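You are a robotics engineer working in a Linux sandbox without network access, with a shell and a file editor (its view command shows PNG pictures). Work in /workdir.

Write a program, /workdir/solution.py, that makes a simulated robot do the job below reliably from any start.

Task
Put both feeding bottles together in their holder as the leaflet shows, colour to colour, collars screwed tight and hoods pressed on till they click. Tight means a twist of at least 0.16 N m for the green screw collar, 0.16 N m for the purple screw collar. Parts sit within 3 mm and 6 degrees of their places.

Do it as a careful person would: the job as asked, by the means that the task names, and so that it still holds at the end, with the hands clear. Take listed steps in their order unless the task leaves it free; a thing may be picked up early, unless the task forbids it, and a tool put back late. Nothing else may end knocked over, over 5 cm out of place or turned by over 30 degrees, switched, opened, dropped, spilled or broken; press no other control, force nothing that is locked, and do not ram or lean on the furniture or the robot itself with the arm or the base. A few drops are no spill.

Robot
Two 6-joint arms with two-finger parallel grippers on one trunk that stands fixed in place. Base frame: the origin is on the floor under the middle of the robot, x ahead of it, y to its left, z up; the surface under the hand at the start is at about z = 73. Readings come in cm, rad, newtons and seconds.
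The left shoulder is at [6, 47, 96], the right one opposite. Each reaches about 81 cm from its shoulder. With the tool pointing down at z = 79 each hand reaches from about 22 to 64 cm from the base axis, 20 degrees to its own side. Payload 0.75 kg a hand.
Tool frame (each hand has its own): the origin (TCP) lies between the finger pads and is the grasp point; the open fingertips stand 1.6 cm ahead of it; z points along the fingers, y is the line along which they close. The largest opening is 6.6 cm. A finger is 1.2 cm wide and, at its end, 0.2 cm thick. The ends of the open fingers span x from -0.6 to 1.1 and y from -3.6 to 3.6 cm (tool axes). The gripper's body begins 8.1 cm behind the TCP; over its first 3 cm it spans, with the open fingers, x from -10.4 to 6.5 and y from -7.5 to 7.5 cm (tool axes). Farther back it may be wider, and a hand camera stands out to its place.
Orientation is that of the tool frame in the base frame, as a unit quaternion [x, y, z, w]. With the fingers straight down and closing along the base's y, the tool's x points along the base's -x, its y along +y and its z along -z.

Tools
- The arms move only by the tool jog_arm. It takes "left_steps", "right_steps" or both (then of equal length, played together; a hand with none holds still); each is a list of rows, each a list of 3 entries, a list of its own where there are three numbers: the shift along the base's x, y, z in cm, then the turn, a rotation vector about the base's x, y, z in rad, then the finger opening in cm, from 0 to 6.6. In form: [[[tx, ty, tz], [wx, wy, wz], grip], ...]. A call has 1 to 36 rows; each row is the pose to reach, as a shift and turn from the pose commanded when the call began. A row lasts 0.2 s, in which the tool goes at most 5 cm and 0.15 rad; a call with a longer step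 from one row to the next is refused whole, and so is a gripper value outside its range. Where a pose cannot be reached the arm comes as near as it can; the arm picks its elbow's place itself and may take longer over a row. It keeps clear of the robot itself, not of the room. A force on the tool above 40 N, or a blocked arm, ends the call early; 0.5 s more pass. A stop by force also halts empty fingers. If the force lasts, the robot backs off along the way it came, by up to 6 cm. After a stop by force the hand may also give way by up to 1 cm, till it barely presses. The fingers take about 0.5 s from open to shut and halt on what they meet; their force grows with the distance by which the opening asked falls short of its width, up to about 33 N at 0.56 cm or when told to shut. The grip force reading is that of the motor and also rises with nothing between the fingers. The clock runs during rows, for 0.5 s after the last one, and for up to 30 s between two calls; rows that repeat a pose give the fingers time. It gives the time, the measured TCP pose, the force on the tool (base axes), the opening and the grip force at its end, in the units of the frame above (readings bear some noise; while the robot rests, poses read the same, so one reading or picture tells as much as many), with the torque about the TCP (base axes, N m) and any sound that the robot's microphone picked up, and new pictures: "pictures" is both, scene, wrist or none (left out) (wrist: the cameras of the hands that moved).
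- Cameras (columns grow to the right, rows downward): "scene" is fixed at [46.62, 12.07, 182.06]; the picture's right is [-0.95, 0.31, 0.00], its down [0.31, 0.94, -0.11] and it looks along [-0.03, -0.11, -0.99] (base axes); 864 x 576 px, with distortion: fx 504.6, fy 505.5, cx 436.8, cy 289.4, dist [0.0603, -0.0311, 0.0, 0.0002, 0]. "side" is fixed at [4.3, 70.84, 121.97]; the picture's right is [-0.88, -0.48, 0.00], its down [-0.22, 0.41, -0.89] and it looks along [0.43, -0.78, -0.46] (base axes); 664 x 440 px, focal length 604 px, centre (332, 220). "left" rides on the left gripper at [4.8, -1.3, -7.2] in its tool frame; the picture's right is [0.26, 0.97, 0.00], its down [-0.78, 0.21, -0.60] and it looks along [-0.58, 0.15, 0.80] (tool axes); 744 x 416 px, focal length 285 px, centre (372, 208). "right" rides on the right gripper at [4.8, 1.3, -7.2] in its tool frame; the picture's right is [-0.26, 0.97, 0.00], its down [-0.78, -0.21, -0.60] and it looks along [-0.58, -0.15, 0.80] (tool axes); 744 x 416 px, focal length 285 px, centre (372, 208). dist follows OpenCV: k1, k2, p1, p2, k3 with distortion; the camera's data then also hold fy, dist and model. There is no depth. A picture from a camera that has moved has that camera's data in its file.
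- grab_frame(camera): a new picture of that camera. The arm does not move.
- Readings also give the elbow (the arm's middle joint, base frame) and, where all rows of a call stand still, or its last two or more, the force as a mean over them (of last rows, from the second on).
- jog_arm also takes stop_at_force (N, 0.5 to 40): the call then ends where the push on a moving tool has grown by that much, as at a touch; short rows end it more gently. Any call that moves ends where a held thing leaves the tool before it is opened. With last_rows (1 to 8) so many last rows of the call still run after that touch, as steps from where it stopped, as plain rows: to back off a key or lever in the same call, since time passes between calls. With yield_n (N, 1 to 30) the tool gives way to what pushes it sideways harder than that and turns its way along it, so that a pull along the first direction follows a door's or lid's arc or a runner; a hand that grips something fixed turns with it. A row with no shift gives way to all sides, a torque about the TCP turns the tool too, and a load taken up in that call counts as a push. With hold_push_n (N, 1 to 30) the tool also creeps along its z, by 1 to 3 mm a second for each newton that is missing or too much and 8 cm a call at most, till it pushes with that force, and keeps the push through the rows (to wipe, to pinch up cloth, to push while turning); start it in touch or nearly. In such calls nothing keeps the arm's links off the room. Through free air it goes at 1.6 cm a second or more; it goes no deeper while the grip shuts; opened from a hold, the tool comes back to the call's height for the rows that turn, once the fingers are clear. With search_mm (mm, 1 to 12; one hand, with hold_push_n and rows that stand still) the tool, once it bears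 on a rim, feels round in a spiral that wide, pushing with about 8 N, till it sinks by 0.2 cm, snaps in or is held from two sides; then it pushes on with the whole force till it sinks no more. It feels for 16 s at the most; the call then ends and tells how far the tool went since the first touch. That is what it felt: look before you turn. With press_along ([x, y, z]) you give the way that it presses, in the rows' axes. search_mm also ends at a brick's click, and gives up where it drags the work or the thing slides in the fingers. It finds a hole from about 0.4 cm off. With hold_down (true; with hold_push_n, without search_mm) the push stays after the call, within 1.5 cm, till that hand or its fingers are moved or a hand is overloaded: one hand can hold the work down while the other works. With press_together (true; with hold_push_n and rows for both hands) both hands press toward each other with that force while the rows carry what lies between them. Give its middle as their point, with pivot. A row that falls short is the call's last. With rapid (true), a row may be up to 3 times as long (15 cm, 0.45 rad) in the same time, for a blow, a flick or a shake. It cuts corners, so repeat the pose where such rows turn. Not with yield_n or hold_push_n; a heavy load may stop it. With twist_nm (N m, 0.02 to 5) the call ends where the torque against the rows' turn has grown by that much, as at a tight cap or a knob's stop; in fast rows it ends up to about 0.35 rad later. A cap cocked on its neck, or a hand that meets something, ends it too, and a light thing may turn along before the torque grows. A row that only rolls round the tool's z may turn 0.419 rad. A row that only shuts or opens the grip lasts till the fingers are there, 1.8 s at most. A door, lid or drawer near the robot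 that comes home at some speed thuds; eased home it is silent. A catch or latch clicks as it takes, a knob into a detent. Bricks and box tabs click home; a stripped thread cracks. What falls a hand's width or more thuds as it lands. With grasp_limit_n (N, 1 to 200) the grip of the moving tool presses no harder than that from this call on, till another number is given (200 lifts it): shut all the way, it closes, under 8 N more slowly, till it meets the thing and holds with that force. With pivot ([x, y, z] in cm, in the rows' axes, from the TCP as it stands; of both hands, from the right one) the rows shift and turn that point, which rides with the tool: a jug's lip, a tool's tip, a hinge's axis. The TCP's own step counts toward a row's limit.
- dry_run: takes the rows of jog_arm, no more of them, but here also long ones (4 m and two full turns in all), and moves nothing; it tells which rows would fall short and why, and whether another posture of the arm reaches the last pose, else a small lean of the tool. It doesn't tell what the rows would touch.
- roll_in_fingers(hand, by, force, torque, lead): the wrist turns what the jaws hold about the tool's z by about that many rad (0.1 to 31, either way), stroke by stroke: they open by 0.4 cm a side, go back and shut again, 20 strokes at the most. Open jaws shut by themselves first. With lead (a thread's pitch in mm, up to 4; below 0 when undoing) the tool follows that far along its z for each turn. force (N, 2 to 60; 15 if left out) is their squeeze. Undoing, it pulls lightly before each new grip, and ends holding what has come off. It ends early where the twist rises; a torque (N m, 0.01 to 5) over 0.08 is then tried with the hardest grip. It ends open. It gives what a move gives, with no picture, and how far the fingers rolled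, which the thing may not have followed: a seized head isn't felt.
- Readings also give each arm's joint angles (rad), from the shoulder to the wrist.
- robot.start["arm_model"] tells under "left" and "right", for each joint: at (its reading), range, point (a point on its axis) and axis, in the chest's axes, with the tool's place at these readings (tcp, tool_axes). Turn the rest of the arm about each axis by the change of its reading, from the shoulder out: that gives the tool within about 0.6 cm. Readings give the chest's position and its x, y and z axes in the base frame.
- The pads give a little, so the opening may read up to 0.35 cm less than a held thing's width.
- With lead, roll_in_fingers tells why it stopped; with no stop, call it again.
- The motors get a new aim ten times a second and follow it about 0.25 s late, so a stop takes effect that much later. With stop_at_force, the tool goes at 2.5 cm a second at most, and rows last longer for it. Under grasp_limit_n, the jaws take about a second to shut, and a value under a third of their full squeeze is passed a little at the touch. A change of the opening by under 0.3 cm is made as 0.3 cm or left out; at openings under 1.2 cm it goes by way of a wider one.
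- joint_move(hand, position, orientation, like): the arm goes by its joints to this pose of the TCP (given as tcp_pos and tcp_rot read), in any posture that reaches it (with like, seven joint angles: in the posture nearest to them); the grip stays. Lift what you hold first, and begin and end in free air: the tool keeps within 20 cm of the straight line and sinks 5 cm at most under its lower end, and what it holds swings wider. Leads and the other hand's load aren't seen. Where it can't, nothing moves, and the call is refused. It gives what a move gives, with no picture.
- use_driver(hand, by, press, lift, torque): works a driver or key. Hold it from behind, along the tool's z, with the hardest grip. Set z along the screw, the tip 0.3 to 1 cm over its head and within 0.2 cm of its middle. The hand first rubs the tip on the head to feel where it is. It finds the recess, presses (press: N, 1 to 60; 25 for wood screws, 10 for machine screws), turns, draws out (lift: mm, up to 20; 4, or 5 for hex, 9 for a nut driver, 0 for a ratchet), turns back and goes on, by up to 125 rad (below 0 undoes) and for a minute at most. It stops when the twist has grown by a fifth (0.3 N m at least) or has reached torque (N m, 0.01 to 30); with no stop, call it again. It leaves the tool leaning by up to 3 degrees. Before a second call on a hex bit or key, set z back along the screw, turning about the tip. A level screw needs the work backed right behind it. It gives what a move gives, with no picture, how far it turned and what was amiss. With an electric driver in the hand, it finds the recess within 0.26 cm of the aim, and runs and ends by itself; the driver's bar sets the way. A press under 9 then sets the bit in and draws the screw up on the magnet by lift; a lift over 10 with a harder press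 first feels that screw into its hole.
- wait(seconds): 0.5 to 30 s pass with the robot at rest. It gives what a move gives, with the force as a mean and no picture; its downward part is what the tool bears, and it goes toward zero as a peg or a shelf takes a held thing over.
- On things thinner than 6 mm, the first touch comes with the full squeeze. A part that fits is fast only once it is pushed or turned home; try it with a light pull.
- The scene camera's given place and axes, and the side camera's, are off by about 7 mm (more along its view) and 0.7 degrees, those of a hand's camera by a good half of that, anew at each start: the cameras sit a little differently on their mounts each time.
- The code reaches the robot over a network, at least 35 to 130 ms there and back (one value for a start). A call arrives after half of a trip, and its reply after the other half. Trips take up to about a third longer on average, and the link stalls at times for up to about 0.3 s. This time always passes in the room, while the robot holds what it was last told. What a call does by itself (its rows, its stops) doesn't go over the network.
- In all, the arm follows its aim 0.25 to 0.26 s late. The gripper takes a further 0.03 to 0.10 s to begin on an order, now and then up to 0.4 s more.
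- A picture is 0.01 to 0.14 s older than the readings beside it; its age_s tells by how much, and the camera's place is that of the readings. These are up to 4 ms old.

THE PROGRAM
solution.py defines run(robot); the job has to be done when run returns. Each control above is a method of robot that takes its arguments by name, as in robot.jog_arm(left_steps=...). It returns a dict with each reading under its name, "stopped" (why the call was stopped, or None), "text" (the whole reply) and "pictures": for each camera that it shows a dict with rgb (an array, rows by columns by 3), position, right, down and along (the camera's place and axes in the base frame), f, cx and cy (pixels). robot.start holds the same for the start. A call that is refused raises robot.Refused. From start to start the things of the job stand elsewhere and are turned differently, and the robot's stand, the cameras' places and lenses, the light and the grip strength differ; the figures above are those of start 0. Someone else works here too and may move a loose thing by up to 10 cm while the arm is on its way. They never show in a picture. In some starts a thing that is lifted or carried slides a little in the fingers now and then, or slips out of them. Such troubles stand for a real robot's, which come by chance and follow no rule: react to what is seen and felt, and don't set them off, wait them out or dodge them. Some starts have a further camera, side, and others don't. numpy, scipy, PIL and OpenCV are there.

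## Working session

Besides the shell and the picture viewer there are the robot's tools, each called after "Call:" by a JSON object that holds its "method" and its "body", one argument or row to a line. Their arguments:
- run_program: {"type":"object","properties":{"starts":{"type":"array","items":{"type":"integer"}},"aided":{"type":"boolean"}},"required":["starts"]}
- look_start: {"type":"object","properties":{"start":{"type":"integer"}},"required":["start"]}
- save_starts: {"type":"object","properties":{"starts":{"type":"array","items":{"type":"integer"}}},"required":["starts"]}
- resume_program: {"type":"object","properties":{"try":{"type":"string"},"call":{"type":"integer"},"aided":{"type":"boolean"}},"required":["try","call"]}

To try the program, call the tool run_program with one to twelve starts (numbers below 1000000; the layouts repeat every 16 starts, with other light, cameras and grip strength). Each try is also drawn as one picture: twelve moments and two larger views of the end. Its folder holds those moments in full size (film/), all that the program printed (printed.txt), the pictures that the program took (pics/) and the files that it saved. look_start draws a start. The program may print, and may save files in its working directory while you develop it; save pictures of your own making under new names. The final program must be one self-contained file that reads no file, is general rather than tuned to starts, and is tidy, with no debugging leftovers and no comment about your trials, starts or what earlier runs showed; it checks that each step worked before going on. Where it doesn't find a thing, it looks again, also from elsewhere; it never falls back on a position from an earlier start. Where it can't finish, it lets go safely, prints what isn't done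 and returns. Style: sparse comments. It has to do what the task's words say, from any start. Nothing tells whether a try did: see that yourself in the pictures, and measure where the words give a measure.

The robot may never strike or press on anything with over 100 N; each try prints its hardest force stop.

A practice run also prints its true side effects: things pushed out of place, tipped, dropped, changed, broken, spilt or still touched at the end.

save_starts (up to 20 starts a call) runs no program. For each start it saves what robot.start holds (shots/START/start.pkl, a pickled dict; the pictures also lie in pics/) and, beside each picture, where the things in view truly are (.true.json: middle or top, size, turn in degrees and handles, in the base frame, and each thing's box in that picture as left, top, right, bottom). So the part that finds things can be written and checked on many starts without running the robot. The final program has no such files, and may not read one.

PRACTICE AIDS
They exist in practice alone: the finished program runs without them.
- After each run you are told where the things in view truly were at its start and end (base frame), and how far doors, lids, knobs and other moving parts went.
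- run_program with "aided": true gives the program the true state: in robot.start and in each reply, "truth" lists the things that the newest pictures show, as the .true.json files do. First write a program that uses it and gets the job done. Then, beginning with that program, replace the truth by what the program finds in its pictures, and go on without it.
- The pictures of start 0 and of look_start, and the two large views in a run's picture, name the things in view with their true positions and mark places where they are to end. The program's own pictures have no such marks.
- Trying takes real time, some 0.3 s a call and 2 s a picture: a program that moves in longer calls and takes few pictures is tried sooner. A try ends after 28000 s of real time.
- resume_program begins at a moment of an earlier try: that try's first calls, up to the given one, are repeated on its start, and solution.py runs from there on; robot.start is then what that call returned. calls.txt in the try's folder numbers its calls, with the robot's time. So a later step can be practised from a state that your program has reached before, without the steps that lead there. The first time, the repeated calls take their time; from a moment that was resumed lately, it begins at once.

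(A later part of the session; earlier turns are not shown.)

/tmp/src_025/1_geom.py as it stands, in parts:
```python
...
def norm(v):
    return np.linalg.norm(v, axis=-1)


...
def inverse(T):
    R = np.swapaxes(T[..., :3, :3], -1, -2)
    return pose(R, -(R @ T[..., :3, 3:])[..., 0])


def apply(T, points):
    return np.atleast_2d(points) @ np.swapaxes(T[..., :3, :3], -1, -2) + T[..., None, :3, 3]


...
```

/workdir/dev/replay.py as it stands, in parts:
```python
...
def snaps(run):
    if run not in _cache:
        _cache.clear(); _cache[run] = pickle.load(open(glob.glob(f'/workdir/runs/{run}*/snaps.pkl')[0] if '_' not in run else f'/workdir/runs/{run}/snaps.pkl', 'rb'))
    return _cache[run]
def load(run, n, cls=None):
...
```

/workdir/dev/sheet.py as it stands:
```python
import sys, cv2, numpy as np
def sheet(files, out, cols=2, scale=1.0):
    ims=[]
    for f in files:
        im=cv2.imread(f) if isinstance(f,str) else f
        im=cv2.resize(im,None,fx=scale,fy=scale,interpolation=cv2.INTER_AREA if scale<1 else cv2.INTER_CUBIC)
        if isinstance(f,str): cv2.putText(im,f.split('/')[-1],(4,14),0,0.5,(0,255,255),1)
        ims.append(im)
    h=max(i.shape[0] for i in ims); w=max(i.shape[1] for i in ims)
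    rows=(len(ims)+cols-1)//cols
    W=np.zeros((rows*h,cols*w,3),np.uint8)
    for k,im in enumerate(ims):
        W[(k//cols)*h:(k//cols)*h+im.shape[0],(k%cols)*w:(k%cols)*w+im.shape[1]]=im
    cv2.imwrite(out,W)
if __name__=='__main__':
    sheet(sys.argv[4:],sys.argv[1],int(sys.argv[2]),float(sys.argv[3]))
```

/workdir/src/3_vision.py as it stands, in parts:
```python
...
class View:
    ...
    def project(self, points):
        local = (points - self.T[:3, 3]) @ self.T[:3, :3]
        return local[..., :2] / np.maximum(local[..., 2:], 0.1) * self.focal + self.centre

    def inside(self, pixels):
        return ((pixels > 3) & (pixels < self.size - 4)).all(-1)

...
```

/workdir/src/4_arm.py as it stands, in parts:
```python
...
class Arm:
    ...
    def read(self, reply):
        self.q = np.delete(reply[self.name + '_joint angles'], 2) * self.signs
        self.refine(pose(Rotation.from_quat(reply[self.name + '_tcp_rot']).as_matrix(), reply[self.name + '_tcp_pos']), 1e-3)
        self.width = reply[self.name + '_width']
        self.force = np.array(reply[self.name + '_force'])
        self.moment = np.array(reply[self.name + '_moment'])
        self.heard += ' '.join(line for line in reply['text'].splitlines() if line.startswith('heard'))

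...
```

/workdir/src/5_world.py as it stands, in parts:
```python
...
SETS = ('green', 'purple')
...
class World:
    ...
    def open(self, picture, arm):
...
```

```bash
cd /workdir; cat src/7_job.py
```

```text
# ---------------------------------------------------------------- the job

TWIST, WOUND, STROKE, THREAD = 0.21, -2.65, 4.9, 3 * np.pi
TIPS = np.array([0.25, 0, 1.6])
SUNK = {'collar': 0.45, 'hood': 0.1}


class Job(Planner):

    def __init__(self, robot):
        super().__init__(robot)
        self.turned, self.clicked = dict.fromkeys(SETS, 0.0), set()

    def travel(self, arm, q):
        for other in self.arms:
            if other is not arm and q is not arm.home:
                self.park(other)
        if not arm.synced:
            arm.sync()
        arm.follow(self.route(arm, q))

    def park(self, arm):
        if abs(arm.q - arm.home).max() > 0.1:
            self.travel(arm, arm.home)

    def visit(self, arm, point, roll=0.0, lean=0.0):
        q = self.overlook(arm, point, roll, lean)
        if q is not None:
            self.travel(arm, q)
        return q is not None

    def look(self, arm, *things, roam=False):
        """Take a picture, learn from all in it and tell whether some things are there (None: hidden)."""
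        if arm.held and not self.holds(arm):
            raise Trouble(f'the {arm.held} is not in the hand')
        view = self.picture(arm)
        self.observe(view, things)
        return [self.inspect(view, thing, roam) for thing in things]

    def holds(self, arm):
        self.carry(arm)
        gap = arm.held.distance(apply(arm.tool(), PAD))[0]
        return arm.width > 0.4 and gap < (2.5 if arm.held is self.holder else 0.8)

    def overview(self):
        """Let the scene camera find what is missing or has been moved."""
        for arm in self.arms:
            self.park(arm)
            self.carry(arm)
        view, first = self.picture(), self.table is None
        if first:
            self.map_table(view)
        for thing, seen in self.observe(view, [arm.held for arm in self.arms]).items():
            if seen is False:
                self.inspect(view, thing)
        for thing in self.things:
            if thing.T is None:
                self.search(view, thing)
        if first:
            self.add_pegs(view)

    def survey(self):
        """Find everything and learn the true geometry of both arms from views in varied postures."""
        self.overview()
        for thing in self.known():
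            if thing.kind in RESTS:
                self.loosen(thing, LOOSE['part'] / 2)
        for arm in self.arms:
            near = [thing.centre() for thing in self.known(self.leaflet) if thing.centre()[1] * arm.side > 0]
            middle = np.mean(near or [arm.shoulder + [40, -15 * arm.side, -20]], 0)
            holder = middle if self.holder.T is None else self.holder.centre()
            for point, roll, lean in ((middle, 0, 0), (middle, 1.5, 0), (middle, 0, 0.6), (middle, -1.5, 0),
                                      (middle, -2.7, 0), (holder, -0.8, 0), ((middle + holder) / 2, 0.8, 0.3)):
                if self.visit(arm, point, roll * arm.side, lean):
                    self.look(arm)
        if self.holder.T is None:
            self.find(self.holder)

    def find(self, thing):
        """Search from above, then with the hand cameras all over the table."""
        if thing.kind == 'collar':
            self.parts['hood', thing.colour].T = None  # It may have been mistaken for the collar.
        self.overview()
        for arm in self.arms:
            for reach, swing in zip(*grid([45, 62, 32], [0.7, 0.2, -0.3, 1.1])):
                point = arm.shoulder * [1, 1, 0] + turn(2, -arm.side * swing) @ [reach, 0, TABLE]
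                if thing.T is None and self.visit(arm, point):
                    view = self.picture(arm)
                    self.observe(view)
                    self.search(view, thing)
        if thing.T is None:
            raise Trouble(f'the {thing} is not to be found')

    def base_of(self, kind, colour):
        return self.holder if kind == 'bottle' else self.parts['bottle', colour]

    def seat_of(self, kind, colour):
        base = self.base_of(kind, colour)
        return base.T @ shift(RINGS[colour] * (base is self.holder) + SEATS[kind].height * Z)

    def misfit(self, part, seat):
        """How far a part is off a seat: sideways, in height and in tilt."""
        T = inverse(seat) @ part.T
        away = part.centre(T) - part.middle
        return norm(away[:2]), away[2], tilt_of(T)

    def examine(self, thing, roll):
        """Look down on a thing from close by, and forget it where it does not show."""
        arm = self.nearest(thing.centre())
        if self.visit(arm, thing.centre(), roll) and not all(self.look(arm, thing, roam=True)):
            thing.T = None

    def approach(self, thing, goals, base):
        """Go to where a thing is seen and can be taken on its way to one of the goals. Returns the plan."""
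        seen = False
        for attempt in range(8):
            if thing.T is None:
                self.find(thing)
            if not seen and (attempt or tilt_of(thing.T) > 0.5):
                self.examine(thing, (attempt + 1) % 3 - 1)
            plan = None if thing.T is None else self.plan(thing, goals, base)
            if plan is None:
                seen = False
                continue
            arm, gate = plan.arm, thing.T @ plan.grasp @ shift(-BACK * Z)
            away = difference(gate, arm.tool())
            if seen and norm(away[:3]) < 1.5 and norm(away[3:]) < 0.2:
                arm.settle(gate, tolerance=0.2)
                return plan
            arm.opening = plan.grip.opening
            self.travel(arm, arm.solve(gate)[0])
            seen, = self.look(arm, thing, roam=True)
            if not seen:
                thing.T = None
            elif tilt_of(thing.T) < 0.09 and thing.kind in RESTS:
                for ground in (TABLE, TABLE + 0.8):
                    if abs(thing.T[2, 3] - ground) < 0.3:
                        self.level(thing, ground)
        raise Trouble(f'there is no way to take the {thing}')

    def pick(self, thing, goals, base=None):
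        plan = self.approach(thing, goals, base)
        arm, target = plan.arm, thing.T @ plan.grasp
        arm.opening = plan.grip.opening
        arm.move(target @ shift(-1.2 * Z))
        if not all(self.look(arm, thing)) or norm(difference(thing.T @ plan.grasp, target)[:3]) > 0.7:
            raise Trouble(f'the {thing} was not where the hand went')
        target = thing.T @ plan.grasp
        arm.settle(target @ shift(-1.2 * Z), PAD, 0.1)
        arm.move(target, speed=0.4)
        arm.settle(target, PAD, 0.13)
        arm.jaws(0, plan.grip.force)
        if abs(arm.width - plan.grip.width) > 0.4:
            raise Trouble(f'the grip on the {thing} is wrong')
        self.carry(arm)
        self.loosen(thing, [0.08, 0.08, 0.04, 0.02, 0.02, 0.02])
        arm.held, arm.grip, arm.grasp = thing, plan.grip, plan.grasp
        arm.reload(thing is self.holder)
        arm.move(lift(4.5 if thing.kind == 'vent' else 3) @ arm.tool())
        self.look(arm, thing)
        return plan

    def aimed(self, arm, goal):
        """The tool pose that brings the held thing to a goal, without turning it about its own axis."""
        self.carry(arm)
        M = inverse(goal) @ arm.held.T
        spin = np.arctan2(M[1, 0] - M[0, 1], M[0, 0] + M[1, 1]) if arm.held.kind in RESTS else 0
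        return goal @ pose(turn(2, spin)) @ inverse(arm.held.T) @ arm.tool()

    def gate(self, arm, goal, base=None):
        """The best tool pose that holds the load in the free air over a goal, or None."""
        self.carry(arm)
        thing, clear = arm.held, SEATS[base and arm.held.kind].clear
        tools = goal @ spins(thing.kind) @ inverse(thing.T) @ arm.tool()
        cost = self.rate(arm, tools, arm.grip.opening, clear, [thing, base])
        return lift(clear) @ tools[cost.argmin()] if np.isfinite(cost.min()) else None

    def hover(self, arm, goal, base):
        """Carry the held thing to the free air over its goal, with a look at its base on the way."""
        sure = base is None
        for _ in range(4):
            before = goal()
            gate = self.gate(arm, before, base)
            if gate is None:
                raise Trouble(f'the {arm.held} cannot be brought to its place as it is held')
            if sure:
                return self.travel(arm, arm.solve(gate)[0])
            self.travel(arm, self.vantage(arm, base, gate))
            seen = self.look(arm, base, arm.held)[0]
            sure = seen and norm(difference(goal(), before)[:3]) < 1.5
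            if not seen:
                self.overview()
        raise Trouble(f'the place for the {arm.held} could not be made out')

    def sink(self, arm, target, rim):
        """Go down to a tool pose in short steps. Returns False where the load is caught on the rim."""
        for height in np.linspace(rim + 0.3, -0.1, 2 + round(rim / 0.45))[1:]:
            arm.move(lift(height) @ target, speed=0.15, free=False)
            above = arm.tool()[2, 3] - target[2, 3]
            if above - height > (0.35 if above > rim - 0.4 else 0.7):
                break
        return above < max(rim - 0.4, 0.3)

    def insert(self, arm, goal, base):
        """Lower the held part into its place. Where it catches on a rim, lift it a little and aim anew."""
        self.hover(arm, goal, base)
        part, seat = arm.held, SEATS[arm.held.kind]
        self.look(arm, base, part)
        arm.settle(lift(seat.clear) @ self.aimed(arm, goal()), tolerance=0.2)
        for _ in range(10):
            arm.move(lift(seat.rim + 0.3) @ self.aimed(arm, goal()), speed=0.5)
            if self.look(arm, base, part)[1] is False:
                raise Trouble(f'the {part} is not seen over its place')
            target, foot = self.aimed(arm, goal()), (inverse(arm.tool()) @ part.T)[:3, 3]
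            arm.settle(lift(seat.rim + 0.3) @ target, foot)
            if self.sink(arm, target, seat.rim) and self.look(arm, base, part)[1] is not False:
                aside, above, tilt = self.misfit(part, goal())
                if aside < 0.35 and above < 0.45 and tilt < 0.12:
                    return
        raise Trouble(f'the {part} does not go into its place')

    def lay(self, arm, rest):
        """Leave the held thing on the table. Where it does not show in the hand, feel for the table."""
        self.hover(arm, lambda: rest, None)
        doubt = 0 if all(self.look(arm, arm.held)) else 2.7
        target = self.aimed(arm, rest)
        arm.move(lift(doubt + 0.3) @ target, speed=0.5)
        arm.settle(lift(doubt + 0.3) @ target, tolerance=0.2)
        self.sink(arm, target, doubt)
        self.let_go(arm)

    def empty(self, arm):
        thing, arm.held = arm.held, None
        if thing.kind == 'teat':
            thing.squash(Z, 1)
        arm.reload(thing is self.holder)
        return thing

    def let_go(self, arm):
        self.carry(arm)
        self.loosen(self.empty(arm), [0.15, 0.15, 0.2, 0.04, 0.04, 0.04])
        arm.jaws(arm.grip.opening)
        arm.move(arm.tool() @ shift(-BACK * Z))

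    def set_down(self, arm):
        """Leave the held thing at some free place on the table."""
        thing = arm.held
        here = [thing.resting(thing.centre(), 0, np.arctan2(thing.T[1, 0], thing.T[0, 0]), TABLE)]
        for rest in self.rests(thing) if thing.kind in RESTS else here:
            if self.gate(arm, rest) is not None:
                return self.lay(arm, rest)
        raise Trouble(f'there is no place to leave the {thing}')

    def set_holder(self):
        for arm in self.arms:
            if arm.held:
                self.set_down(arm)
        if self.holder.T is None:
            self.find(self.holder)
        goals = self.holder_goals()
        if len(goals):
            plan = self.pick(self.holder, goals)
            self.lay(plan.arm, plan.goal)
            self.level(self.holder, TABLE)
            if not all(self.look(plan.arm, self.holder)):
                self.overview()

    def fetch(self, part, colour):
        """Get a part in hand as it is needed, setting it down and taking it anew where one grasp won't do."""
        for _ in range(4):
            self.overview()
            seat = self.seat_of(part.kind, colour)
            plan = self.pick(part, [seat], self.base_of(part.kind, colour))
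            if plan.goal is seat:
                return plan.arm
            self.lay(plan.arm, plan.goal)
        raise Trouble(f'the {part} cannot be taken as it is needed')

    def seated(self, arm, part, colour, sunk=0.0):
        """Look at a part from two sides and tell whether it sits in its place."""
        base = self.base_of(part.kind, colour)
        self.look(arm, base, part)
        self.travel(arm, self.vantage(arm, part, arm.tool()))
        seen = self.look(arm, base, part)[1]
        seat = lift(-sunk) @ self.seat_of(part.kind, colour)
        _, above, tilt = self.misfit(part, seat)
        if not seen or not -0.5 < above < 0.3 or tilt > 0.09:
            return False
        self.level(part, seat[2, 3])
        return self.misfit(part, seat)[0] < 0.25

    def over(self, part, colour, opening):
        """Bring a hand straight above a part on a bottle, wound back. Returns the arm and its pose by height."""
        bottle = self.parts['bottle', colour]
        arm, tools = self.nearest(bottle.centre()), SPINS @ pose(turn(1, np.pi)) @ shift(-TIPS)
        q, room = arm.solve(bottle.T @ lift(SEATS['hood'].height + 4.5) @ tools)
        best = abs(q[:, 5] - WOUND).argmin()
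        if room[best] < -0.05:
            raise Trouble(f'the {bottle} is out of reach')
        arm.opening = opening
        self.travel(arm, arm.solve(lift(3) @ arm.tool(q[best]))[0])
        if not any(self.look(arm, bottle, part)):
            self.overview()
            raise Trouble(f'the {part} is not seen on its bottle')
        return arm, lambda height: bottle.T @ lift(height) @ tools[best]

    def arrived(self, part, colour):
        """Whether a part that was left or lost on the way has come to sit in its place."""
        seat = self.seat_of(part.kind, colour)
        if part.T is not None and self.misfit(part, seat)[0] > 2:
            return False
        arm = self.nearest(seat[:3, 3])
        if not self.visit(arm, part.centre(seat)):
            return False
        if part.T is None:
            part.T = seat
            self.forget(part.slot, LOOSE['part'] / 2)
        if not self.look(arm, self.base_of(part.kind, colour), part)[1]:
            part.T = None
        return part.T is not None and self.seated(arm, part, colour)

    def place(self, kind, colour):
        part, base = self.parts[kind, colour], self.base_of(kind, colour)
        arm = next((arm for arm in self.arms if arm.held is part), None)
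        if not arm and (part in self.clicked or self.arrived(part, colour)):
            return
        arm = arm or self.fetch(part, colour)
        self.loosen(base, NUDGE / 8)
        self.insert(arm, lambda: self.seat_of(kind, colour), base)
        if kind == 'hood':
            self.snap(arm, part, (6, 12, 17, 21))
        self.let_go(arm)
        if not self.seated(arm, part, colour):
            raise Trouble(f'the {part} does not sit right')

    def stroke(self, arm, collar):
        """Press on the collar's shoulder, so that the bottle stays, and turn. Returns whether the collar resisted."""
        arm.press(6)
        arm.jaws(0)
        if abs(arm.width - 4.05) > 0.35:
            raise Trouble(f'the grip on the {collar} is wrong')
        for _ in range(3):
            arm.press(30)
        try:
            arm.roll(STROKE, TIPS, twist_nm=TWIST)
        except Trouble as stop:
            if 'torque grew' not in str(stop):
                raise
            return True
        resists = arm.moment[2] > TWIST + 0.05
        arm.press(3)
        return resists

    def screw(self, colour):
        """Turn a collar down in strokes until it has resisted twice at the end of its thread."""
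        bottle, collar = self.parts['bottle', colour], self.parts['collar', colour]
        arm, tool = self.over(collar, colour, 4.6)
        before = False
        for _ in range(6):
            shoulder = SEATS['collar'].height + 2 - SUNK['collar'] * min(self.turned[colour] / THREAD, 1)
            arm.move(tool(shoulder + 1))
            self.loosen(collar, [0.02, 0.02, 0.2, 0, 0, 0])
            self.look(arm, bottle, collar)
            arm.settle(tool(shoulder + 1), TIPS, 0.08)
            start = arm.q
            arm.move(tool(shoulder - 0.1), speed=0.3, free=False)
            resists = self.stroke(arm, collar)
            angle = arm.q[5] - start[5]
            self.turned[colour] += angle
            arm.jaws(4.6)
            arm.move(lift(1.5) @ arm.tool(), free=False)
            if before and resists and self.turned[colour] > THREAD - 1:
                arm.move(lift(4) @ arm.tool())
                if self.seated(arm, collar, colour, SUNK['collar']):
                    return
                break
            before = resists
            arm.roll(-angle, TIPS)
        raise Trouble(f'the {collar} is not screwed down')

    def snap(self, arm, hood, forces):
        """Press on a hood harder and harder until it clicks."""
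        arm.heard, rest = '', arm.q
        for force in forces:
            arm.press(force)
            if 'snap' in arm.heard or 'click' in arm.heard:
                self.clicked.add(hood)
                break
        arm.drive([rest], free=False)

    def press_home(self, colour):
        """Where a hood has not clicked yet, press on its dome with the fingertips."""
        hood, top = self.parts['hood', colour], SEATS['hood'].height + 4.2
        if hood not in self.clicked:
            arm, tool = self.over(hood, colour, 2.0)
            arm.move(tool(top + 0.8))
            arm.settle(tool(top + 0.8), TIPS, 0.08)
            arm.move(tool(top - 0.2), speed=0.3, free=False)
            self.snap(arm, hood, (6, 12, 18, 24, 29, 33, 35, 35))
            arm.move(lift(4) @ arm.tool())
        if hood not in self.clicked:
            raise Trouble(f'the {hood} does not click')

    def recover(self, regrip):
        """After a mishap, see what the hands still hold and draw them back into free air."""
        for arm in self.arms:
            if not arm.synced:
                arm.sync()
            if arm.held:
                arm.jaws(0, arm.grip.force)
                if arm.width < 0.4:
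                    self.empty(arm).T = None
            if arm.held:
                arm.move(lift(4 if arm.tool()[2, 3] < 95 else 0) @ arm.tool())
                if not self.holds(arm):
                    arm.held.T = arm.tool() @ inverse(arm.grasp)
                if regrip or abs(arm.width - arm.grip.width) > 0.4:
                    self.set_down(arm)
            elif self.clearance(apply(arm.tool(), hand_points(arm.width)), []) < 3:
                arm.jaws(6.6)
                arm.move(arm.tool() @ shift(-BACK * Z))

    def persist(self, step, *args):
        for attempt in range(9):
            try:
                if attempt:
                    self.recover(regrip=attempt % 3 == 0)
                return step(*args)
            except (Trouble, self.robot.Refused) as trouble:
                failure = trouble
        raise Trouble(failure)

    def fit(self, kind, colour):
        twins = [self.parts[kind, each] for each in SETS]
        if kind in ('vent', 'teat') and colour == SETS[0] and all(twin.T is not None for twin in twins):
            self.parts.update(zip([(kind, each) for each in SETS], sorted(twins, key=lambda twin: -twin.T[1, 3])))
        part, base = self.parts[kind, colour], self.base_of(kind, colour)
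        self.persist(self.place, kind, colour)
        if kind in SUNK:
            self.persist(self.screw if kind == 'collar' else self.press_home, colour)
        if kind == 'bottle':
            self.mounted.append(part)
        else:
            base.pieces.append(Piece(SHAPES[kind], part.colour, lift(SEATS[kind].height - SUNK.get(kind, 0))))
            self.things.remove(part)

    def withdraw(self):
        self.recover(regrip=True)
        for arm in self.arms:
            self.park(arm)

    def run(self):
        steps = [(kind, colour) for kind in ORDER for colour in SETS]
        try:
            self.persist(self.survey)
            self.persist(self.set_holder)
            while steps:
                self.fit(*steps[0])
                del steps[0]
        except Trouble as trouble:
            print(f'Stopped because {trouble}. Not done:', ', '.join(f'{kind} of the {colour} bottle' for kind, colour in steps))
        try:
            self.persist(self.withdraw)
        except Trouble as trouble:
            print(f'The hands are not clear because {trouble}.')


def run(robot):
    Job(robot).run()
```

```bash
cd /workdir; cat dev/debug.py dev/trainer.py dev/build.sh dev/build_trainer.sh dev/replay.py dev/resume.sh dev/resume.py dev/tl.sh dev/ev.sh dev/sum.py dev/ed.py
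```

```text
# ---- debugging harness (not part of the final program)
import pickle, time, traceback, functools
LOGF = open('log.txt', 'w'); STATE = dict(n=0, depth=0, truth={}, job=None, view=None, snaps=[], time=0, pic=0)
np.set_printoptions(precision=2, suppress=True, linewidth=200)
def say(*a): print(f"{STATE['n']:3d} " + ' ' * STATE['depth'], *a, file=LOGF, flush=True)
class Proxy:
    def __init__(s, r): s.r = r; s.start = r.start; s.Refused = r.Refused
    def __getattr__(s, name):
        f = getattr(s.r, name)
        def call(**k):
            r = f(**k); STATE['n'] += 1; STATE['time'] = r.get('time', STATE['time'])
            if r.get('truth'): STATE['truth'] = r['truth']
            if r.get('stopped'): say('STOPPED', r['stopped'], r.get('left_moment'), r.get('right_moment'))
            for l in r['text'].splitlines():
                if l.startswith('heard'): say('HEARD', l)
            return r
        return call
def nm(x):
    if isinstance(x, Thing): return x.colour[0] + x.kind[:3]
    if isinstance(x, Arm): return x.name[0].upper()
    if isinstance(x, Plan): return f'plan({x.cost:.1f} {nm(x.arm)} tip{x.grip.tip} lean{np.degrees(tilt_of(x.grasp @ pose(turn(1, np.pi)))):.0f} goal{x.goal[:3, 3]} tilt{np.degrees(tilt_of(x.goal)):.0f})'
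    if isinstance(x, (str, bool, int, np.bool_)) or x is None: return str(x)
    if isinstance(x, float): return f'{x:.2f}'
    if isinstance(x, tuple): return '(' + ' '.join(nm(y) for y in x) + ')'
    return ''
def trace(cls, name, enter=False, after=None):
    f = getattr(cls, name)
    @functools.wraps(f)
    def g(self, *a, **k):
        head = name + ' ' + ' '.join(filter(None, map(nm, ([self] if cls is Arm else []) + list(a))))
        if enter: say('>', head); STATE['depth'] += 1
        try: r = f(self, *a, **k)
        except Trouble as e:
            if enter: say('TROUBLE', e)
            raise
        finally:
            if enter: STATE['depth'] -= 1
        if not enter or after or r is not None: say('<' if enter else '', head, '=', nm(r) if r is not None else '', after(self, *a, **k) if after else '')
        return r
    setattr(cls, name, g)
KEY = {'holder': 'holder', 'bottle': 'banded', 'vent': 'vent', 'teat': 'amber', 'collar': 'collar', 'hood': 'hood'}
def true_of(t):
    c = [x for x in STATE['truth'] if KEY.get(t.kind, '#') in x['name'] and (t.colour not in SETS or t.colour in x['name'])]
    if not c or t.T is None: return ''
    m = apply(t.T, Z * (t.pieces[0].shape.high / 2 if t.kind in RESTS else 1.75))[0]
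    x = min(c, key=lambda x: norm(np.array(x['centre']) - m))
    return f"true {x['centre']} {x['tilt']} err {(m - x['centre']) * 10}"
_fit = View.fit
def fit_(self, thing, *a, **k):
    r = _fit(self, thing, *a, **k); thing.last = r; return r
View.fit = fit_
def insp(w, view, t, roam=True):
    f = t.last; sd = np.sqrt(np.diag(w.P)[t.slot])
    return (f'{f.score:.2f}/{f.share:.2f} tw{f.twist[:3] * 10}' if f else '') + f' at {t.T[:3, 3]} tilt {np.degrees(tilt_of(t.T)):.1f} ' + true_of(t)
_observe = World.observe
def observe_(self, view, but=()):
    r = _observe(self, view, but)
    say(f"pic{STATE['pic']}", nm(view.arm), ' '.join(f"{nm(t)}{'' if ok else '!'}{t.last.score * 100:.0f}" for t, ok in r.items() if ok is not None))
    return r
World.observe = observe_
_adopt = World.adopt
def adopt_(self, view, t, fits, mark):
    old = t.T; r = _adopt(self, view, t, fits, mark)
    if r and old is not None: say('ADOPT', nm(t), f'mark {mark:.2f}', difference(t.T, old) * [1, 1, 1, 57, 57, 57])
    return r
World.adopt = adopt_
def dump_view():
    v = STATE['view']
    if v is not None:
        im = cv2.resize(np.clip(v.image[..., ::-1] * 150, 0, 255).astype(np.uint8), None, fx=2, fy=2, interpolation=cv2.INTER_CUBIC)
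        for t, o in v.drawn:
            for a, k in zip(o.pixels, o.roles): cv2.circle(im, tuple(np.round(((a + .5) * 2 - .5) * 8).astype(int)), 8, [(0, 0, 255), (0, 255, 255), (255, 0, 255)][int(k)], -1, cv2.LINE_AA, 3)
        cv2.imwrite(f"v{v.number:03d}.jpg", im, [1, 85]); STATE['view'] = None
_open = World.open
def open_(self, picture, arm):
    dump_view(); v = _open(self, picture, arm); STATE['pic'] = v.number = STATE['n']; v.drawn = []; STATE['view'] = v
    index = {id(s): k for k, s in SHAPES.items()}
    STATE['snaps'].append(dict(n=STATE['n'], picture={**picture, 'rgb': cv2.imencode('.png', picture['rgb'])[1]}, arm=arm and arm.name, mounted=[t.slot.start for t in self.mounted], P=self.P.astype(np.float64).copy(),
        arms=[dict(q=a.q, errors=a.errors, mount=a.mount, width=a.width, held=a.held and a.held.slot.start) for a in self.arms], scene=self.scene_errors, truth=STATE['truth'],
        balances={(k and k.name): list(b) for k, b in self.balances.items()}, table=self.table,
        things=[(t.slot.start, t.T, [(index[id(p.shape)], p.colour, p.offset) for p in t.pieces]) for t in self.things]))
    return v
World.open = open_
def drawn(f):
    def g(self, *a, **k):
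        r = f(self, *a, **k); v = STATE['view']
        if v is not None: v.drawn = [(t, v.outline(t, t.T, self.known(t))) for t in self.known()]
        return r
    return g
Job.look = drawn(Job.look); Job.overview = drawn(Job.overview)
def moved(arm, T, *a, **k): return f'miss {difference(arm.tool(), T) * [10, 10, 10, 57, 57, 57]} F{arm.force[2]:.0f}'
def state(arm, *a, **k): return f'w{arm.width} at {arm.tool()[:3, 3]} F{arm.force} M{arm.moment} q5 {arm.q[5]:.2f} lag {(arm.command - arm.q)[5] * 1e3:.0f}'
trace(World, 'inspect', after=insp); trace(Planner, 'plan'); trace(Job, 'misfit')
trace(Arm, 'move', after=moved); trace(Arm, 'settle', after=moved)
trace(Job, 'travel', after=lambda j, arm, q: f'{arm.tool()[:3, 3]} q{arm.q} miss {(arm.q - q) * 1e3}')
for n in ('jaws', 'press', 'roll'): trace(Arm, n, after=state)
for n in 'survey find pick hover insert lay sink let_go seated set_holder screw snap place press_home arrived set_down recover over'.split():
    if hasattr(Job, n): trace(Job, n, enter=True)
SENDS = []
_send = Arm.send
def send_(self, commands, **k):
    q0, c0 = self.q, self.command
    try: _send(self, commands, **k)
    finally: SENDS.append(dict(n=STATE['n'], arm=self.name, q0=q0, c0=c0, commands=np.array(commands), q=self.q, c=self.command, held=self.held and self.held.kind, play=self.play.copy(), force=self.force, moment=self.moment, width=self.width, errors=self.errors, jaws=bool(k)))
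Arm.send = send_
_run = run
def run(robot):
    t0 = time.process_time()
    try: _run(Proxy(robot))
    except Exception:
        say(traceback.format_exc(-2)); print(traceback.format_exc()[-90:])
    finally:
        pickle.dump(SENDS, open('sends.pkl', 'wb')); dump_view(); pickle.dump(STATE['snaps'], open('snaps.pkl', 'wb')); say('END cpu', time.process_time() - t0, 'robot time', STATE['time'])

# ---- drop trainer (dev only)
RNG = None; COUNT = {}
_hover = Job.hover
def hover_(self, arm, goal, base):
    global RNG
    if RNG is None: RNG = np.random.default_rng(int(abs(sum(self.robot.start['left_tcp_pos'])) * 100) + DROP_SEED)
    t = arm.held
    if base and COUNT.get(t, 0) < DROPS.get(t.kind, 0):
        COUNT[t] = COUNT.get(t, 0) + 1; h = RNG.choice(HEIGHTS); STATE['start'] = STATE['n']
        rests = [r for r in self.rests(t) if tilt_of(r) < 0.1 and self.gate(arm, lift(h - 3) @ r) is not None]
        if rests:
            r = max(rests, key=lambda r: min(self.inland(r[:3, 3]), 24) + min(self.clearance(r[None, :3, 3] + 0.5 * Z, [t], 100), 10))
            self.travel(arm, arm.solve(self.gate(arm, lift(h - 3) @ r))[0])
            if h > 4:
                T = arm.tool()
                for _ in range(20):
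                    a = RNG.uniform(0, 6.3); U = shift(T[:3, 3]) @ pose(rot(RNG.uniform(0.4, 1.0) * np.array([np.cos(a), np.sin(a), 0]))) @ shift(-T[:3, 3]) @ T
                    q, room = arm.solve(U)
                    if room > 0.05 and self.clearance(apply(U, hand_points(6.6)), [t]) > 2 and abs(q - arm.q).max() < 1.5: self.travel(arm, q); break
            self.carry(arm); p = t.centre()
            arm.opening = min(6.6, arm.width + 1.5); arm.send([arm.command] * 3); arm.jaws(0, arm.grip.force)
            if arm.width > 0.4: say('INJECT caught', nm(t), arm.width); raise Trouble('injected drop')
            self.travel(arm, arm.solve(lift(5) @ arm.tool())[0]); self.park(arm); self.robot.grab_frame(camera='scene')
            c = [x for x in STATE['truth'] if KEY[t.kind] in x['name'] and (t.colour not in SETS or t.colour in x['name']) and not any(o.kind == t.kind and norm((o.centre() - x['centre'])[:2]) < 2.5 for o in self.known(t)) and x['centre'][2] < 81]
            x = min(c, key=lambda x: norm((x['centre'] - p)[:2]), default=None)
            say('INJECT drop', nm(t), 'h', h, p[:2], x and f"went {norm((x['centre'] - p)[:2]):.1f} tilt {x['tilt']} z {x['centre'][2]}")
            raise Trouble('injected drop')
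    return _hover(self, arm, goal, base)
Job.hover = hover_
def persist_(self, step, *args):
    attempt = 0; STATE['start'] = STATE['n']; first = True
    while attempt < 5 and STATE['n'] - STATE['start'] < 200:
        try:
            if not first: self.recover(regrip=attempt % 3 == 0)
            return step(*args)
        except (Trouble, self.robot.Refused) as trouble:
            failure, first = trouble, False; attempt = 1 if 'injected' in str(trouble) else attempt + 1
    raise Trouble(failure)
Job.persist = persist_
#!/bin/bash
cd /workdir; cat src/[0-9]*.py > solution.py
[ "$1" = debug ] && cat dev/debug.py >> solution.py
python3 -m py_compile solution.py && rm -rf __pycache__ && wc -l solution.py
#!/bin/bash
# build_trainer.sh seed "dict(teat=3)" "[3,7,16]"
cd /workdir; cat src/[0-9]*.py dev/debug.py dev/trainer.py > solution.py
echo "DROP_SEED, DROPS, HEIGHTS = $1, $2, $3" >> solution.py
python3 -m py_compile solution.py && rm -rf __pycache__ && wc -l solution.py
import glob, pickle, json, sys
exec(''.join(open(f).read() for f in sorted(glob.glob('/workdir/src/[0-9]*.py'))))
np.set_printoptions(precision=2, suppress=True, linewidth=200)
class Stub:
    start = pickle.load(open('/workdir/shots/0/start.pkl', 'rb'))
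_cache = {}
def snaps(run):
    if run not in _cache:
        _cache.clear(); _cache[run] = pickle.load(open(glob.glob(f'/workdir/runs/{run}*/snaps.pkl')[0] if '_' not in run else f'/workdir/runs/{run}/snaps.pkl', 'rb'))
    return _cache[run]
def load(run, n, cls=None):
    s = n if isinstance(n, dict) else next(s for s in snaps(run) if s['n'] == n)
    w = (cls or Job)(Stub); by = {t.slot.start: t for t in w.things}; w.things = []
    for slot, T, pieces in s['things']:
        t = by[slot]; t.T = T; t.pieces = [Piece(SHAPES[k], c, o) for k, c, o in pieces]; w.things.append(t)
    for a, d in zip(w.arms, s['arms']):
        a.q = a.anchor = a.command = d['q']; a.errors, a.mount, a.width = d['errors'], d['mount'], d['width']; a.opening = a.width; a.held = by.get(d['held'])
        if a.held: a.grip = GRIPS[a.held.kind][0]
    names = {None: None, 'left': w.arms[0], 'right': w.arms[1]}
    w.P, w.scene_errors, w.table = s['P'].copy(), s['scene'], s['table']; w.balances = {names[k]: list(v) for k, v in s['balances'].items()}
    w.mounted = [by[k] for k in s.get('mounted', [])]
    pic = {**s['picture'], 'rgb': cv2.imdecode(s['picture']['rgb'], 1)}; arm = names[s['arm']]
    v = View(pic, w.balances[arm], False); v.arm, v.given = arm, v.T; w.aim(v); w.truth = s['truth']; w.pic = pic
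    if arm: arm.view = v
    return w, v
def overlay(v, outlines, k=2):
    im = cv2.resize(np.clip(v.image[..., ::-1] * 150, 0, 255).astype(np.uint8), None, fx=k, fy=k, interpolation=cv2.INTER_CUBIC)
    for o in outlines:
        for a, r in zip(o.pixels, o.roles): cv2.circle(im, tuple(np.round(((a + .5) * k - .5) * 8).astype(int)), 8, [(0, 0, 255), (0, 255, 255), (255, 0, 255)][int(r)], -1, cv2.LINE_AA, 3)
    return im
#!/bin/bash
cd /workdir; cat src/[0-9]*.py dev/debug.py dev/resume.py > solution.py
printf "RUN_NAME, RUN_CALL, RUN_CODE = '%s', %s, '''%s'''\n" "$1" "$2" "$3" >> solution.py
python3 -m py_compile solution.py && rm -rf __pycache__ && echo resume at $(($2 - 1))

def restore(robot, run_name, n):
    class Stub: start = pickle.load(open('/workdir/shots/0/start.pkl', 'rb'))
    s = next(s for s in pickle.load(open(f'/workdir/runs/{run_name}/snaps.pkl', 'rb')) if s['n'] == n)
    sends = [x for x in pickle.load(open(f'/workdir/runs/{run_name}/sends.pkl', 'rb')) if x['n'] < n]
    w = Job(Stub); w.robot = robot; by = {t.slot.start: t for t in w.things}; w.things = []
    for slot, T, pieces in s['things']:
        t = by[slot]; t.T = T; t.pieces = [Piece(SHAPES[k], c, o) for k, c, o in pieces]; w.things.append(t)
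    for kind in ('vent', 'teat'):
        a, b = (w.parts[kind, c] for c in SETS)
        if a in w.things and b not in w.things: w.parts[kind, SETS[0]], w.parts[kind, SETS[1]] = b, a
    for a, d in zip(w.arms, s['arms']):
        a.robot = robot; a.errors, a.mount = d['errors'], d['mount']; a.read(robot.start); a.anchor = a.command = a.q; a.held = by.get(d['held'])
        a.opening = 0 if a.held else a.width
        if a.held: a.grip = GRIPS[a.held.kind][0]
        mine = [x for x in sends if x['arm'] == a.name]
        if mine: a.play = mine[-1]['play']
    names = {None: None, 'left': w.arms[0], 'right': w.arms[1]}
    w.P, w.scene_errors, w.table = s['P'].copy(), s['scene'], s['table']; w.balances = {names[k]: list(v) for k, v in s['balances'].items()}
    w.mounted = [by[k] for k in s.get('mounted', [])]; STATE['n'] = n - 1
    for a in w.arms: a.sync()
    return w
def _run(robot):
    job = restore(robot, RUN_NAME, RUN_CALL); L, R = job.arms
    exec(RUN_CODE, {**globals(), **locals()})
#!/bin/bash
# tl.sh run from to [grep -v pattern]
awk -v a=$2 -v b=$3 '$1+0>=a && $1+0<=b && $1 ~ /^[0-9]+$/' /workdir/runs/$1*/log.txt | grep -v -E "${4:-ZZZ}" | sed -E 's/ +/ /g; s/\[ /[/g; s/inspect (\w+) (True|False) =/i \1/' | cut -c1-170
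#!/bin/bash
# ev.sh RUN : drops, plans and troubles of each try
for d in /workdir/runs/$1*; do echo "== ${d##*/}"; grep -E "INJECT|TROUBLE|STOPPED|> find|> set_down| plan |Error|END" $d/log.txt | grep -v -E "injected|torque grew|plan whol" | sed -E 's/ +/ /g; s/goal\[[^]]*\] //; s/plan [a-z]+ [a-z]+ = plan//; s/INJECT //; s/TROUBLE /!/; s/the //g; s/\[[^]]*\] //' | awk '{k=$2 $3 $4 $5 $6} $2 ~ /^\(/ {k=$3 $4 $6; if ($2 ~ /^\([01]\./) next} k!=p{print} {p=k}' | cut -c1-60 | tr -d '\n' | tr -s ' ' | cut -c1-${2:-1500}; echo; done
"""one block per try: events from the debug log and the true end state"""
import sys, re, glob, pickle, numpy as np
for d in sorted(glob.glob(f'/workdir/runs/{sys.argv[1]}*'), key=lambda d: int(d.split('start')[1])):
    L = [re.sub(' +', ' ', l.strip()) for l in open(d + '/log.txt')]; out = []; step = ''; last = None
    for l in L:
        if ' > place ' in l: step = l.split('place ')[1]
        m = re.match(r'(\d+) (INJECT|TROUBLE|STOPPED|HEARD|ADOPT|END|Traceback|> find|> set_down|> press_home)(.*)', l)
        if not m or 'torque grew' in l or 'heard: snap' in l or m[2] == '> press_home' or 'injected' in l: continue
        if m[2] == 'ADOPT':
            x = np.array(m[3].split('[')[1].strip(' ]').split(), float)
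            if np.linalg.norm(x[:3]) < 1 and np.linalg.norm(x[3:]) < 10: continue
            t = f'ADOPT {m[3].split()[0]} {np.linalg.norm(x[:3]):.1f}cm {np.linalg.norm(x[3:]):.0f}deg'
        else: t = (m[2] + m[3]).replace('TROUBLE ', '!').replace('the ', '').replace('; commanded pose is now measured one', '')[:75]
        if t != last: out.append(f'{m[1]} {t}')
        last = t
    S = pickle.load(open(d + '/snaps.pkl', 'rb')); ang = []
    for c in ('green', 'purple'):
        rel = []
        for s in S:
            f = lambda k: next((x for x in s['truth'] or [] if c in x['name'] and k in x['name']), None)
            a, b = f('collar'), f('banded')
            if a and b and np.linalg.norm(np.subtract(a['centre'], b['centre']) - [0, 0, 5.75]) < .45: rel.append(b['yaw'] - a['yaw'])
        ang.append(int(sum((x + 40) % 360 - 40 for x in np.diff(rel))) if rel else None)
    print('==', d.split('/')[-1], 'screwed', ang, 'snaps', sum('heard: snap' in l for l in L), 'domes', sum('> over' in l and 'hoo' in l for l in L), open(d + '/printed.txt').read()[:200].strip()); print('  ' + ' | '.join(out[:int(sys.argv[2]) if len(sys.argv) > 2 else 14]), '...' * (len(out) > 14))
def sub(f, a, b):
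    f = '/workdir/' + f; s = open(f).read(); assert s.count(a) == 1, (f, a, s.count(a)); open(f, 'w').write(s.replace(a, b))
def between(f, a, b, new):
    """replace from marker a up to (not including) marker b; b None = end of file"""
    f = '/workdir/' + f; s = open(f).read(); assert s.count(a) == 1, (f, a, s.count(a)); i = s.index(a); j = len(s) if b is None else s.index(b, i + 1)
    open(f, 'w').write(s[:i] + new + s[j:])
```

```bash
cd /workdir; dev/tl.sh 033_start13 100 205 'settle|pic[0-9]| move ' | head -90
```

```text
107 jaws L 0 200 = w4.94 at [55.98 45.67 76.43] F[0.9 0.5 -0.5] M[-0.03 0.02 0. ] q5 2.10 lag -8
109 i gbot True 0.53/0.92 tw[-0.49 -1.76 -0.14] at [61.31 40.16 78.19] tilt 88.9 true [57.4, 44.3, 78.3] 89 err [-1.46 -5.78 -0.11]
109 < pick gbot whol = plan(2.9 L tip6.3 lean35 goal[42.14 4.51 74.11] tilt0) 
109 > insert L whol
109 > hover L whol
111 travel L = [36.25 -3.65 86.38] q[-0.88 0.73 1.24 -0.58 0.91 -1.85] miss [-2.41 -2.78 7.86 -3.08 -5.58 0.68]
112 i whol True 0.66/0.54 tw[-0.07 0.24 -0.03] at [41.79 -0.27 73.01] tilt 0.1 true [42.4, 0.2, 74.8] 0 err [-6.08 -4.66 -0.37]
112 i gbot True 0.42/0.82 tw[0.53 0.45 -0.15] at [36.02 -4.42 78.55] tilt 1.0 true [36.6, -4.1, 84.0] 0 err [-6.16 -3.98 -0.53]
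113 travel L = [42.31 5.47 86.16] q[-0.66 0.67 1.36 -0.65 0.99 -1.6 ] miss [1.53 5.27 0.8 -2.08 4.31 4.78]
114 i whol True 0.60/0.32 tw[0.2 0.05 0.4 ] at [41.8 -0.27 73.02] tilt 0.1 true [42.4, 0.2, 74.8] 0 err [-6. -4.65 -0.35]
114 i gbot True 0.54/0.87 tw[0.27 0.16 -0.21] at [42. 4.65 78.31] tilt 0.5 true [42.5, 5.0, 83.8] 1 err [-4.73 -3.88 -0.87]
118 i whol True 0.67/0.32 tw[0.14 -0.13 0.26] at [41.8 -0.27 73.02] tilt 0.1 true [42.4, 0.2, 74.8] 0 err [-5.97 -4.66 -0.32]
118 i gbot True 0.46/0.87 tw[0.27 0.39 0.13] at [42.25 4.55 76.91] tilt 0.3 true [42.7, 5.0, 82.4] 2 err [-4.81 -4.46 -0.88]
126 > sink L 2.25
128 < sink L 2.25 = False 
130 i whol True 0.69/0.33 tw[0.1 0.08 0.24] at [41.8 -0.27 73.02] tilt 0.0 true [42.4, 0.2, 74.8] 0 err [-5.95 -4.65 -0.3 ]
130 i gbot True 0.51/0.88 tw[0.52 1.18 0.35] at [42.38 4.59 76.73] tilt 1.2 true [42.7, 4.8, 82.2] 2 err [-3.77 -3.02 -0.68]
132 > sink L 2.25
134 < sink L 2.25 = False 
136 i whol True 0.66/0.34 tw[0.07 0.02 0.14] at [41.81 -0.26 73.02] tilt 0.0 true [42.4, 0.2, 74.8] 0 err [-5.94 -4.64 -0.29]
136 i gbot True 0.44/0.87 tw[0.44 1.08 0.29] at [42.33 4.73 76.73] tilt 1.1 true [42.7, 4.8, 82.2] 3 err [-4.09 -1.68 -0.75]
144 > sink L 2.25
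146 < sink L 2.25 = False 
148 i whol True 0.70/0.36 tw[0.14 0.16 -0. ] at [41.81 -0.26 73.02] tilt 0.0 true [42.4, 0.2, 74.8] 0 err [-5.92 -4.62 -0.3 ]
148 i gbot True 0.59/0.88 tw[-1.15 -2.59 -0.58] at [41.81 4.08 76.83] tilt 2.2 true [42.4, 4.7, 82.3] 4 err [-4.95 -4.32 -0.77]
153 > sink L 2.25
156 < sink L 2.25 = False 
158 i whol True 0.61/0.29 tw[0.01 -0.06 -0.09] at [41.81 -0.26 73.02] tilt 0.0 true [42.4, 0.2, 74.8] 0 err [-5.93 -4.64 -0.3 ]
158 i gbot True 0.47/0.86 tw[0.59 1.83 0.4 ] at [42.14 4.72 76.61] tilt 1.4 true [42.5, 4.9, 82.0] 2 err [-3.77 -3.1 0.06]
166 > sink L 2.25
168 < sink L 2.25 = False 
170 i whol True 0.68/0.35 tw[0.15 -0.01 0.11] at [41.81 -0.26 73.02] tilt 0.0 true [42.4, 0.2, 74.8] 0 err [-5.91 -4.64 -0.3 ]
170 i gbot True 0.42/0.90 tw[0.22 0.41 0.14] at [42.21 4.58 76.72] tilt 0.6 true [42.6, 4.8, 82.2] 3 err [-4.16 -2.69 -0.77]
174 > sink L 2.25
176 < sink L 2.25 = False 
178 i whol True 0.58/0.36 tw[0.25 -0.05 -0.01] at [41.81 -0.26 73.02] tilt 0.0 true [42.4, 0.2, 74.8] 0 err [-5.89 -4.64 -0.3 ]
178 i gbot True 0.61/0.86 tw[-0.89 -2.21 -0.59] at [42. 4. 76.65] tilt 1.8 true [42.5, 4.6, 82.1] 4 err [-4.31 -4.43 -0.51]
180 > sink L 2.25
183 < sink L 2.25 = False 
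185 i whol 0.70/0.25 tw[0.16 -0.03 0.05] at [41.81 -0.27 73.02] tilt 0.0 true [42.4, 0.2, 74.8] 0 err [-5.89 -4.65 -0.3 ]
185 i gbot True 0.50/0.87 tw[0.15 0.27 0.23] at [42.19 4.73 76.81] tilt 0.4 true [42.6, 5.1, 82.3] 1 err [-4.22 -4.08 -0.91]
187 > sink L 2.25
193 < sink L 2.25 = True 
194 i whol True 0.66/0.29 tw[-0.3 -0.38 -0.07] at [41.81 -0.27 73.02] tilt 0.0 true [42.3, 0.2, 74.8] 0 err [-4.92 -4.69 -0.29]
194 i gbot True 0.40/0.89 tw[0.83 3.31 0.8 ] at [42.36 5.17 74.17] tilt 3.4 true [42.7, 5.0, 79.5] 1 err [-3.89 -1.47 0.65]
194 misfit gbot = (0.36 0.04 0.06) 
196 i whol True 0.55/0.33 tw[-0.65 -0.06 -0.28] at [41.8 -0.27 73.02] tilt 0.0 true [42.2, 0.2, 74.8] 0 err [-3.99 -4.7 -0.29]
196 i gbot True 0.36/0.88 tw[-0.76 -1.98 -0.45] at [41.94 4.64 76.36] tilt 1.5 true [42.5, 5.0, 81.8] 4 err [-4.58 -2.63 -0.45]
198 > sink L 2.25
200 < sink L 2.25 = False 
202 i whol True 0.58/0.35 tw[-1.01 -0.07 -0.23] at [41.79 -0.27 73.02] tilt 0.0 true [42.2, 0.2, 74.8] 0 err [-4.08 -4.71 -0.28]
202 i gbot True 0.42/0.90 tw[-0.28 -0.72 -0.19] at [42. 4.32 76.4 ] tilt 0.9 true [42.5, 4.8, 81.9] 3 err [-4.48 -4.01 -1.03]
203 > sink L 2.25
205 < sink L 2.25 = False 
205 TROUBLE the green bottle does not go into its place
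205 TROUBLE the green bottle does not go into its place
205 > recover 
```

```bash
cd /workdir; python3 dev/sheet.py /tmp/a.png 1 0.7 runs/033_start13/v136.jpg runs/033_start13/v194.jpg
```

```text
(no output)
```

View /tmp/a.png

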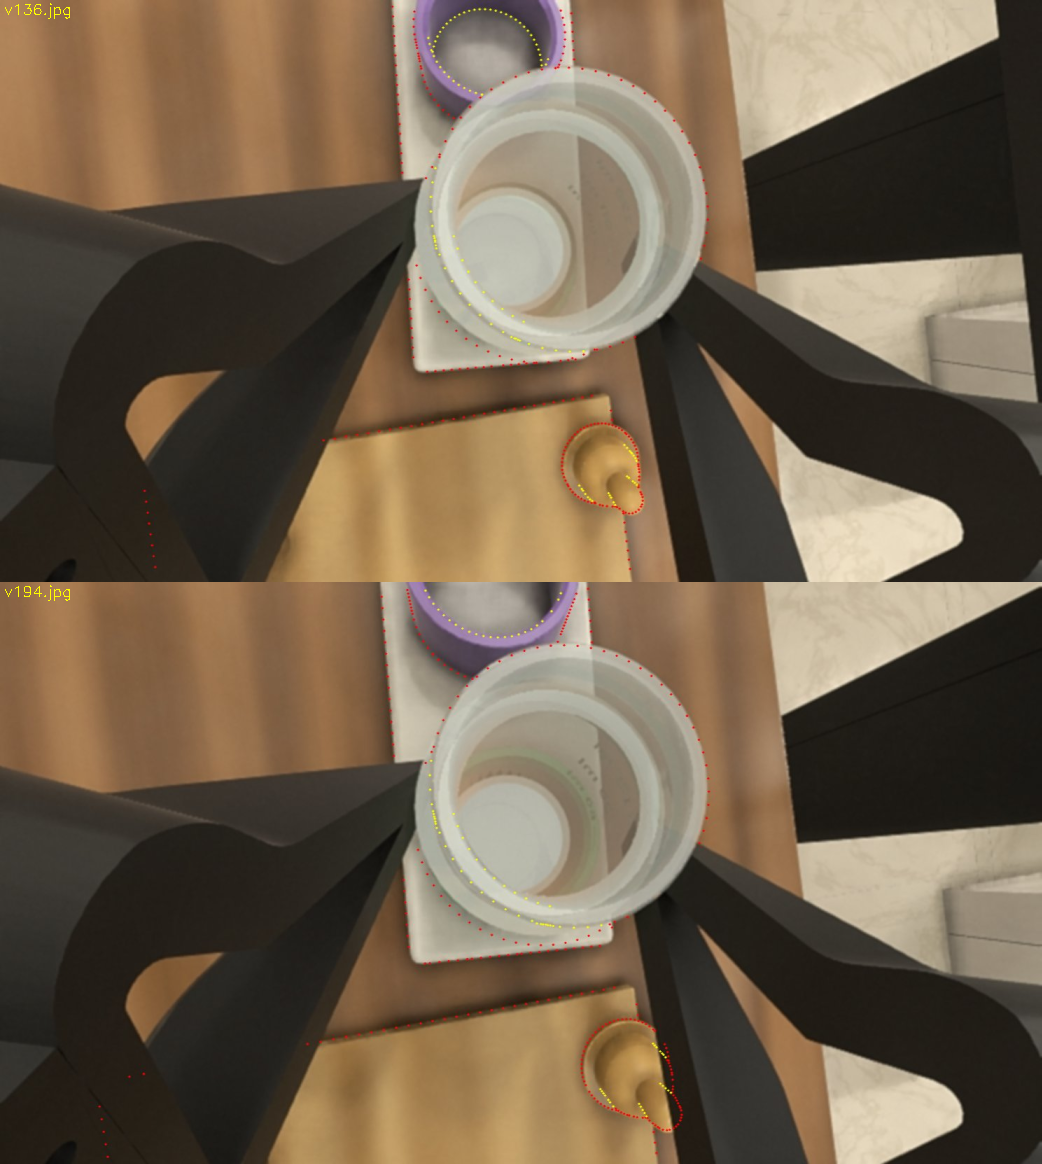

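```bash
cd /workdir; for d in runs/02[6-9]* runs/03[0-3]*; do [ -f $d/log.txt ] || continue; awk -v d=${d##*/} '/< pick .bot whol/{match($0,/tip[0-9.]+ lean[0-9]+/); p=substr($0,RSTART,RLENGTH); n=0; on=1} on&&/> sink/{n++} on&&(/> let_go/||/TROUBLE/){s=s" "p":"n; on=0} END{print d, s}' $d/log.txt; done | sed 's/tip6.3 //g'
```

```text
026_start0  lean5:1 lean5:1
026_start15  lean5:1 lean5:1
026_start9  lean0:10 lean20:1
027_start0 
028_start0 
029_start1  lean5:1 tip4.6 lean115:1 lean30:5
029_start2  lean10:1 lean10:1
029_start3  lean10:1 lean10:3
029_start4  lean20:1 tip4.6 lean105:1 lean30:6
029_start5  lean10:2 lean5:2
029_start6  lean10:1 lean5:1
030_start10  lean5:1 tip4.6 lean95:1 lean30:1
030_start11  lean5:1 lean10:1
030_start12  lean5:1 lean5:1
030_start13  lean5:1 lean5:1
030_start14  lean10:1 lean5:1
030_start21  lean25:1 lean5:1
030_start7  lean15:2 lean5:1
030_start8  lean25:5 lean25:1
031_start25  lean0:0 tip4.6 lean85:0 tip4.6 lean65:1 lean20:1
031_start27  lean0:1 lean5:1
031_start28  lean5:0 lean5:1 lean5:1
031_start8  lean25:0
032_start13  lean5:0 lean5:1 lean5:0 tip4.6 lean55:1
032_start21  lean25:0 lean25:5 lean5:0 tip4.6 lean75:1 lean0:1
032_start7  lean15:0 tip4.6 lean65:10
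033_start13  lean5:0 lean35:10 lean5:0
033_start21  lean35:0 lean40:5 lean5:0 lean30:1
033_start7  lean15:0 tip4.6 lean75:1 lean30:1 lean5:0 lean35:10
```

```bash
cd /workdir; cat > /tmp/t1.py <<'E'
exec(open('/workdir/dev/replay.py').read())
import itertools
# radial edge search for the inner bottom disc of well-known upright bottles
rows=[]
for run in ['030_start11','030_start12','030_start13','030_start14']:
    for s in snaps(run):
        if not s['arm'] or s['n']>260: continue
        w,v=load(run,s)
        for c in SETS:
            b=w.parts['bottle',c]
            if b.T is None or len(b.pieces)>1 or any(a.held is b for a in w.arms) or s['n']<30: continue
            eye=apply(inverse(b.T),v.T[:3,3])[0]
            if norm(eye[:2])/(eye[2]-5)<0.3 and v.inside(v.project(b.T[:3,3])):
                rows.append((run,s['n'],c,eye.round(1)))
for r in rows[:40]: print(r)
E
python3 /tmp/t1.py
```

```text
('030_start11', 161, 'green', array([-4.7,  1.7, 27.9]))
('030_start11', 174, 'green', array([-4.9,  1.5, 26.2]))
('030_start11', 196, 'purple', array([-4.1,  3. , 27.6]))
('030_start11', 212, 'purple', array([-4.5,  3.4, 26. ]))
('030_start12', 173, 'green', array([-5.4,  1.8, 28.5]))
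('030_start12', 211, 'purple', array([-5.8,  1.4, 28.1]))
('030_start12', 229, 'purple', array([-6.3,  1.5, 26.7]))
('030_start13', 172, 'green', array([-5.6, -1.6, 28.3]))
('030_start13', 185, 'green', array([-6.1, -1.3, 26.7]))
('030_start13', 207, 'purple', array([-4.6,  3.7, 29.3]))
('030_start13', 225, 'purple', array([-4.5,  4.1, 27.3]))
('030_start14', 188, 'purple', array([-3.4,  3.5, 29.4]))
('030_start14', 205, 'purple', array([-3. ,  3.7, 27.4]))
```

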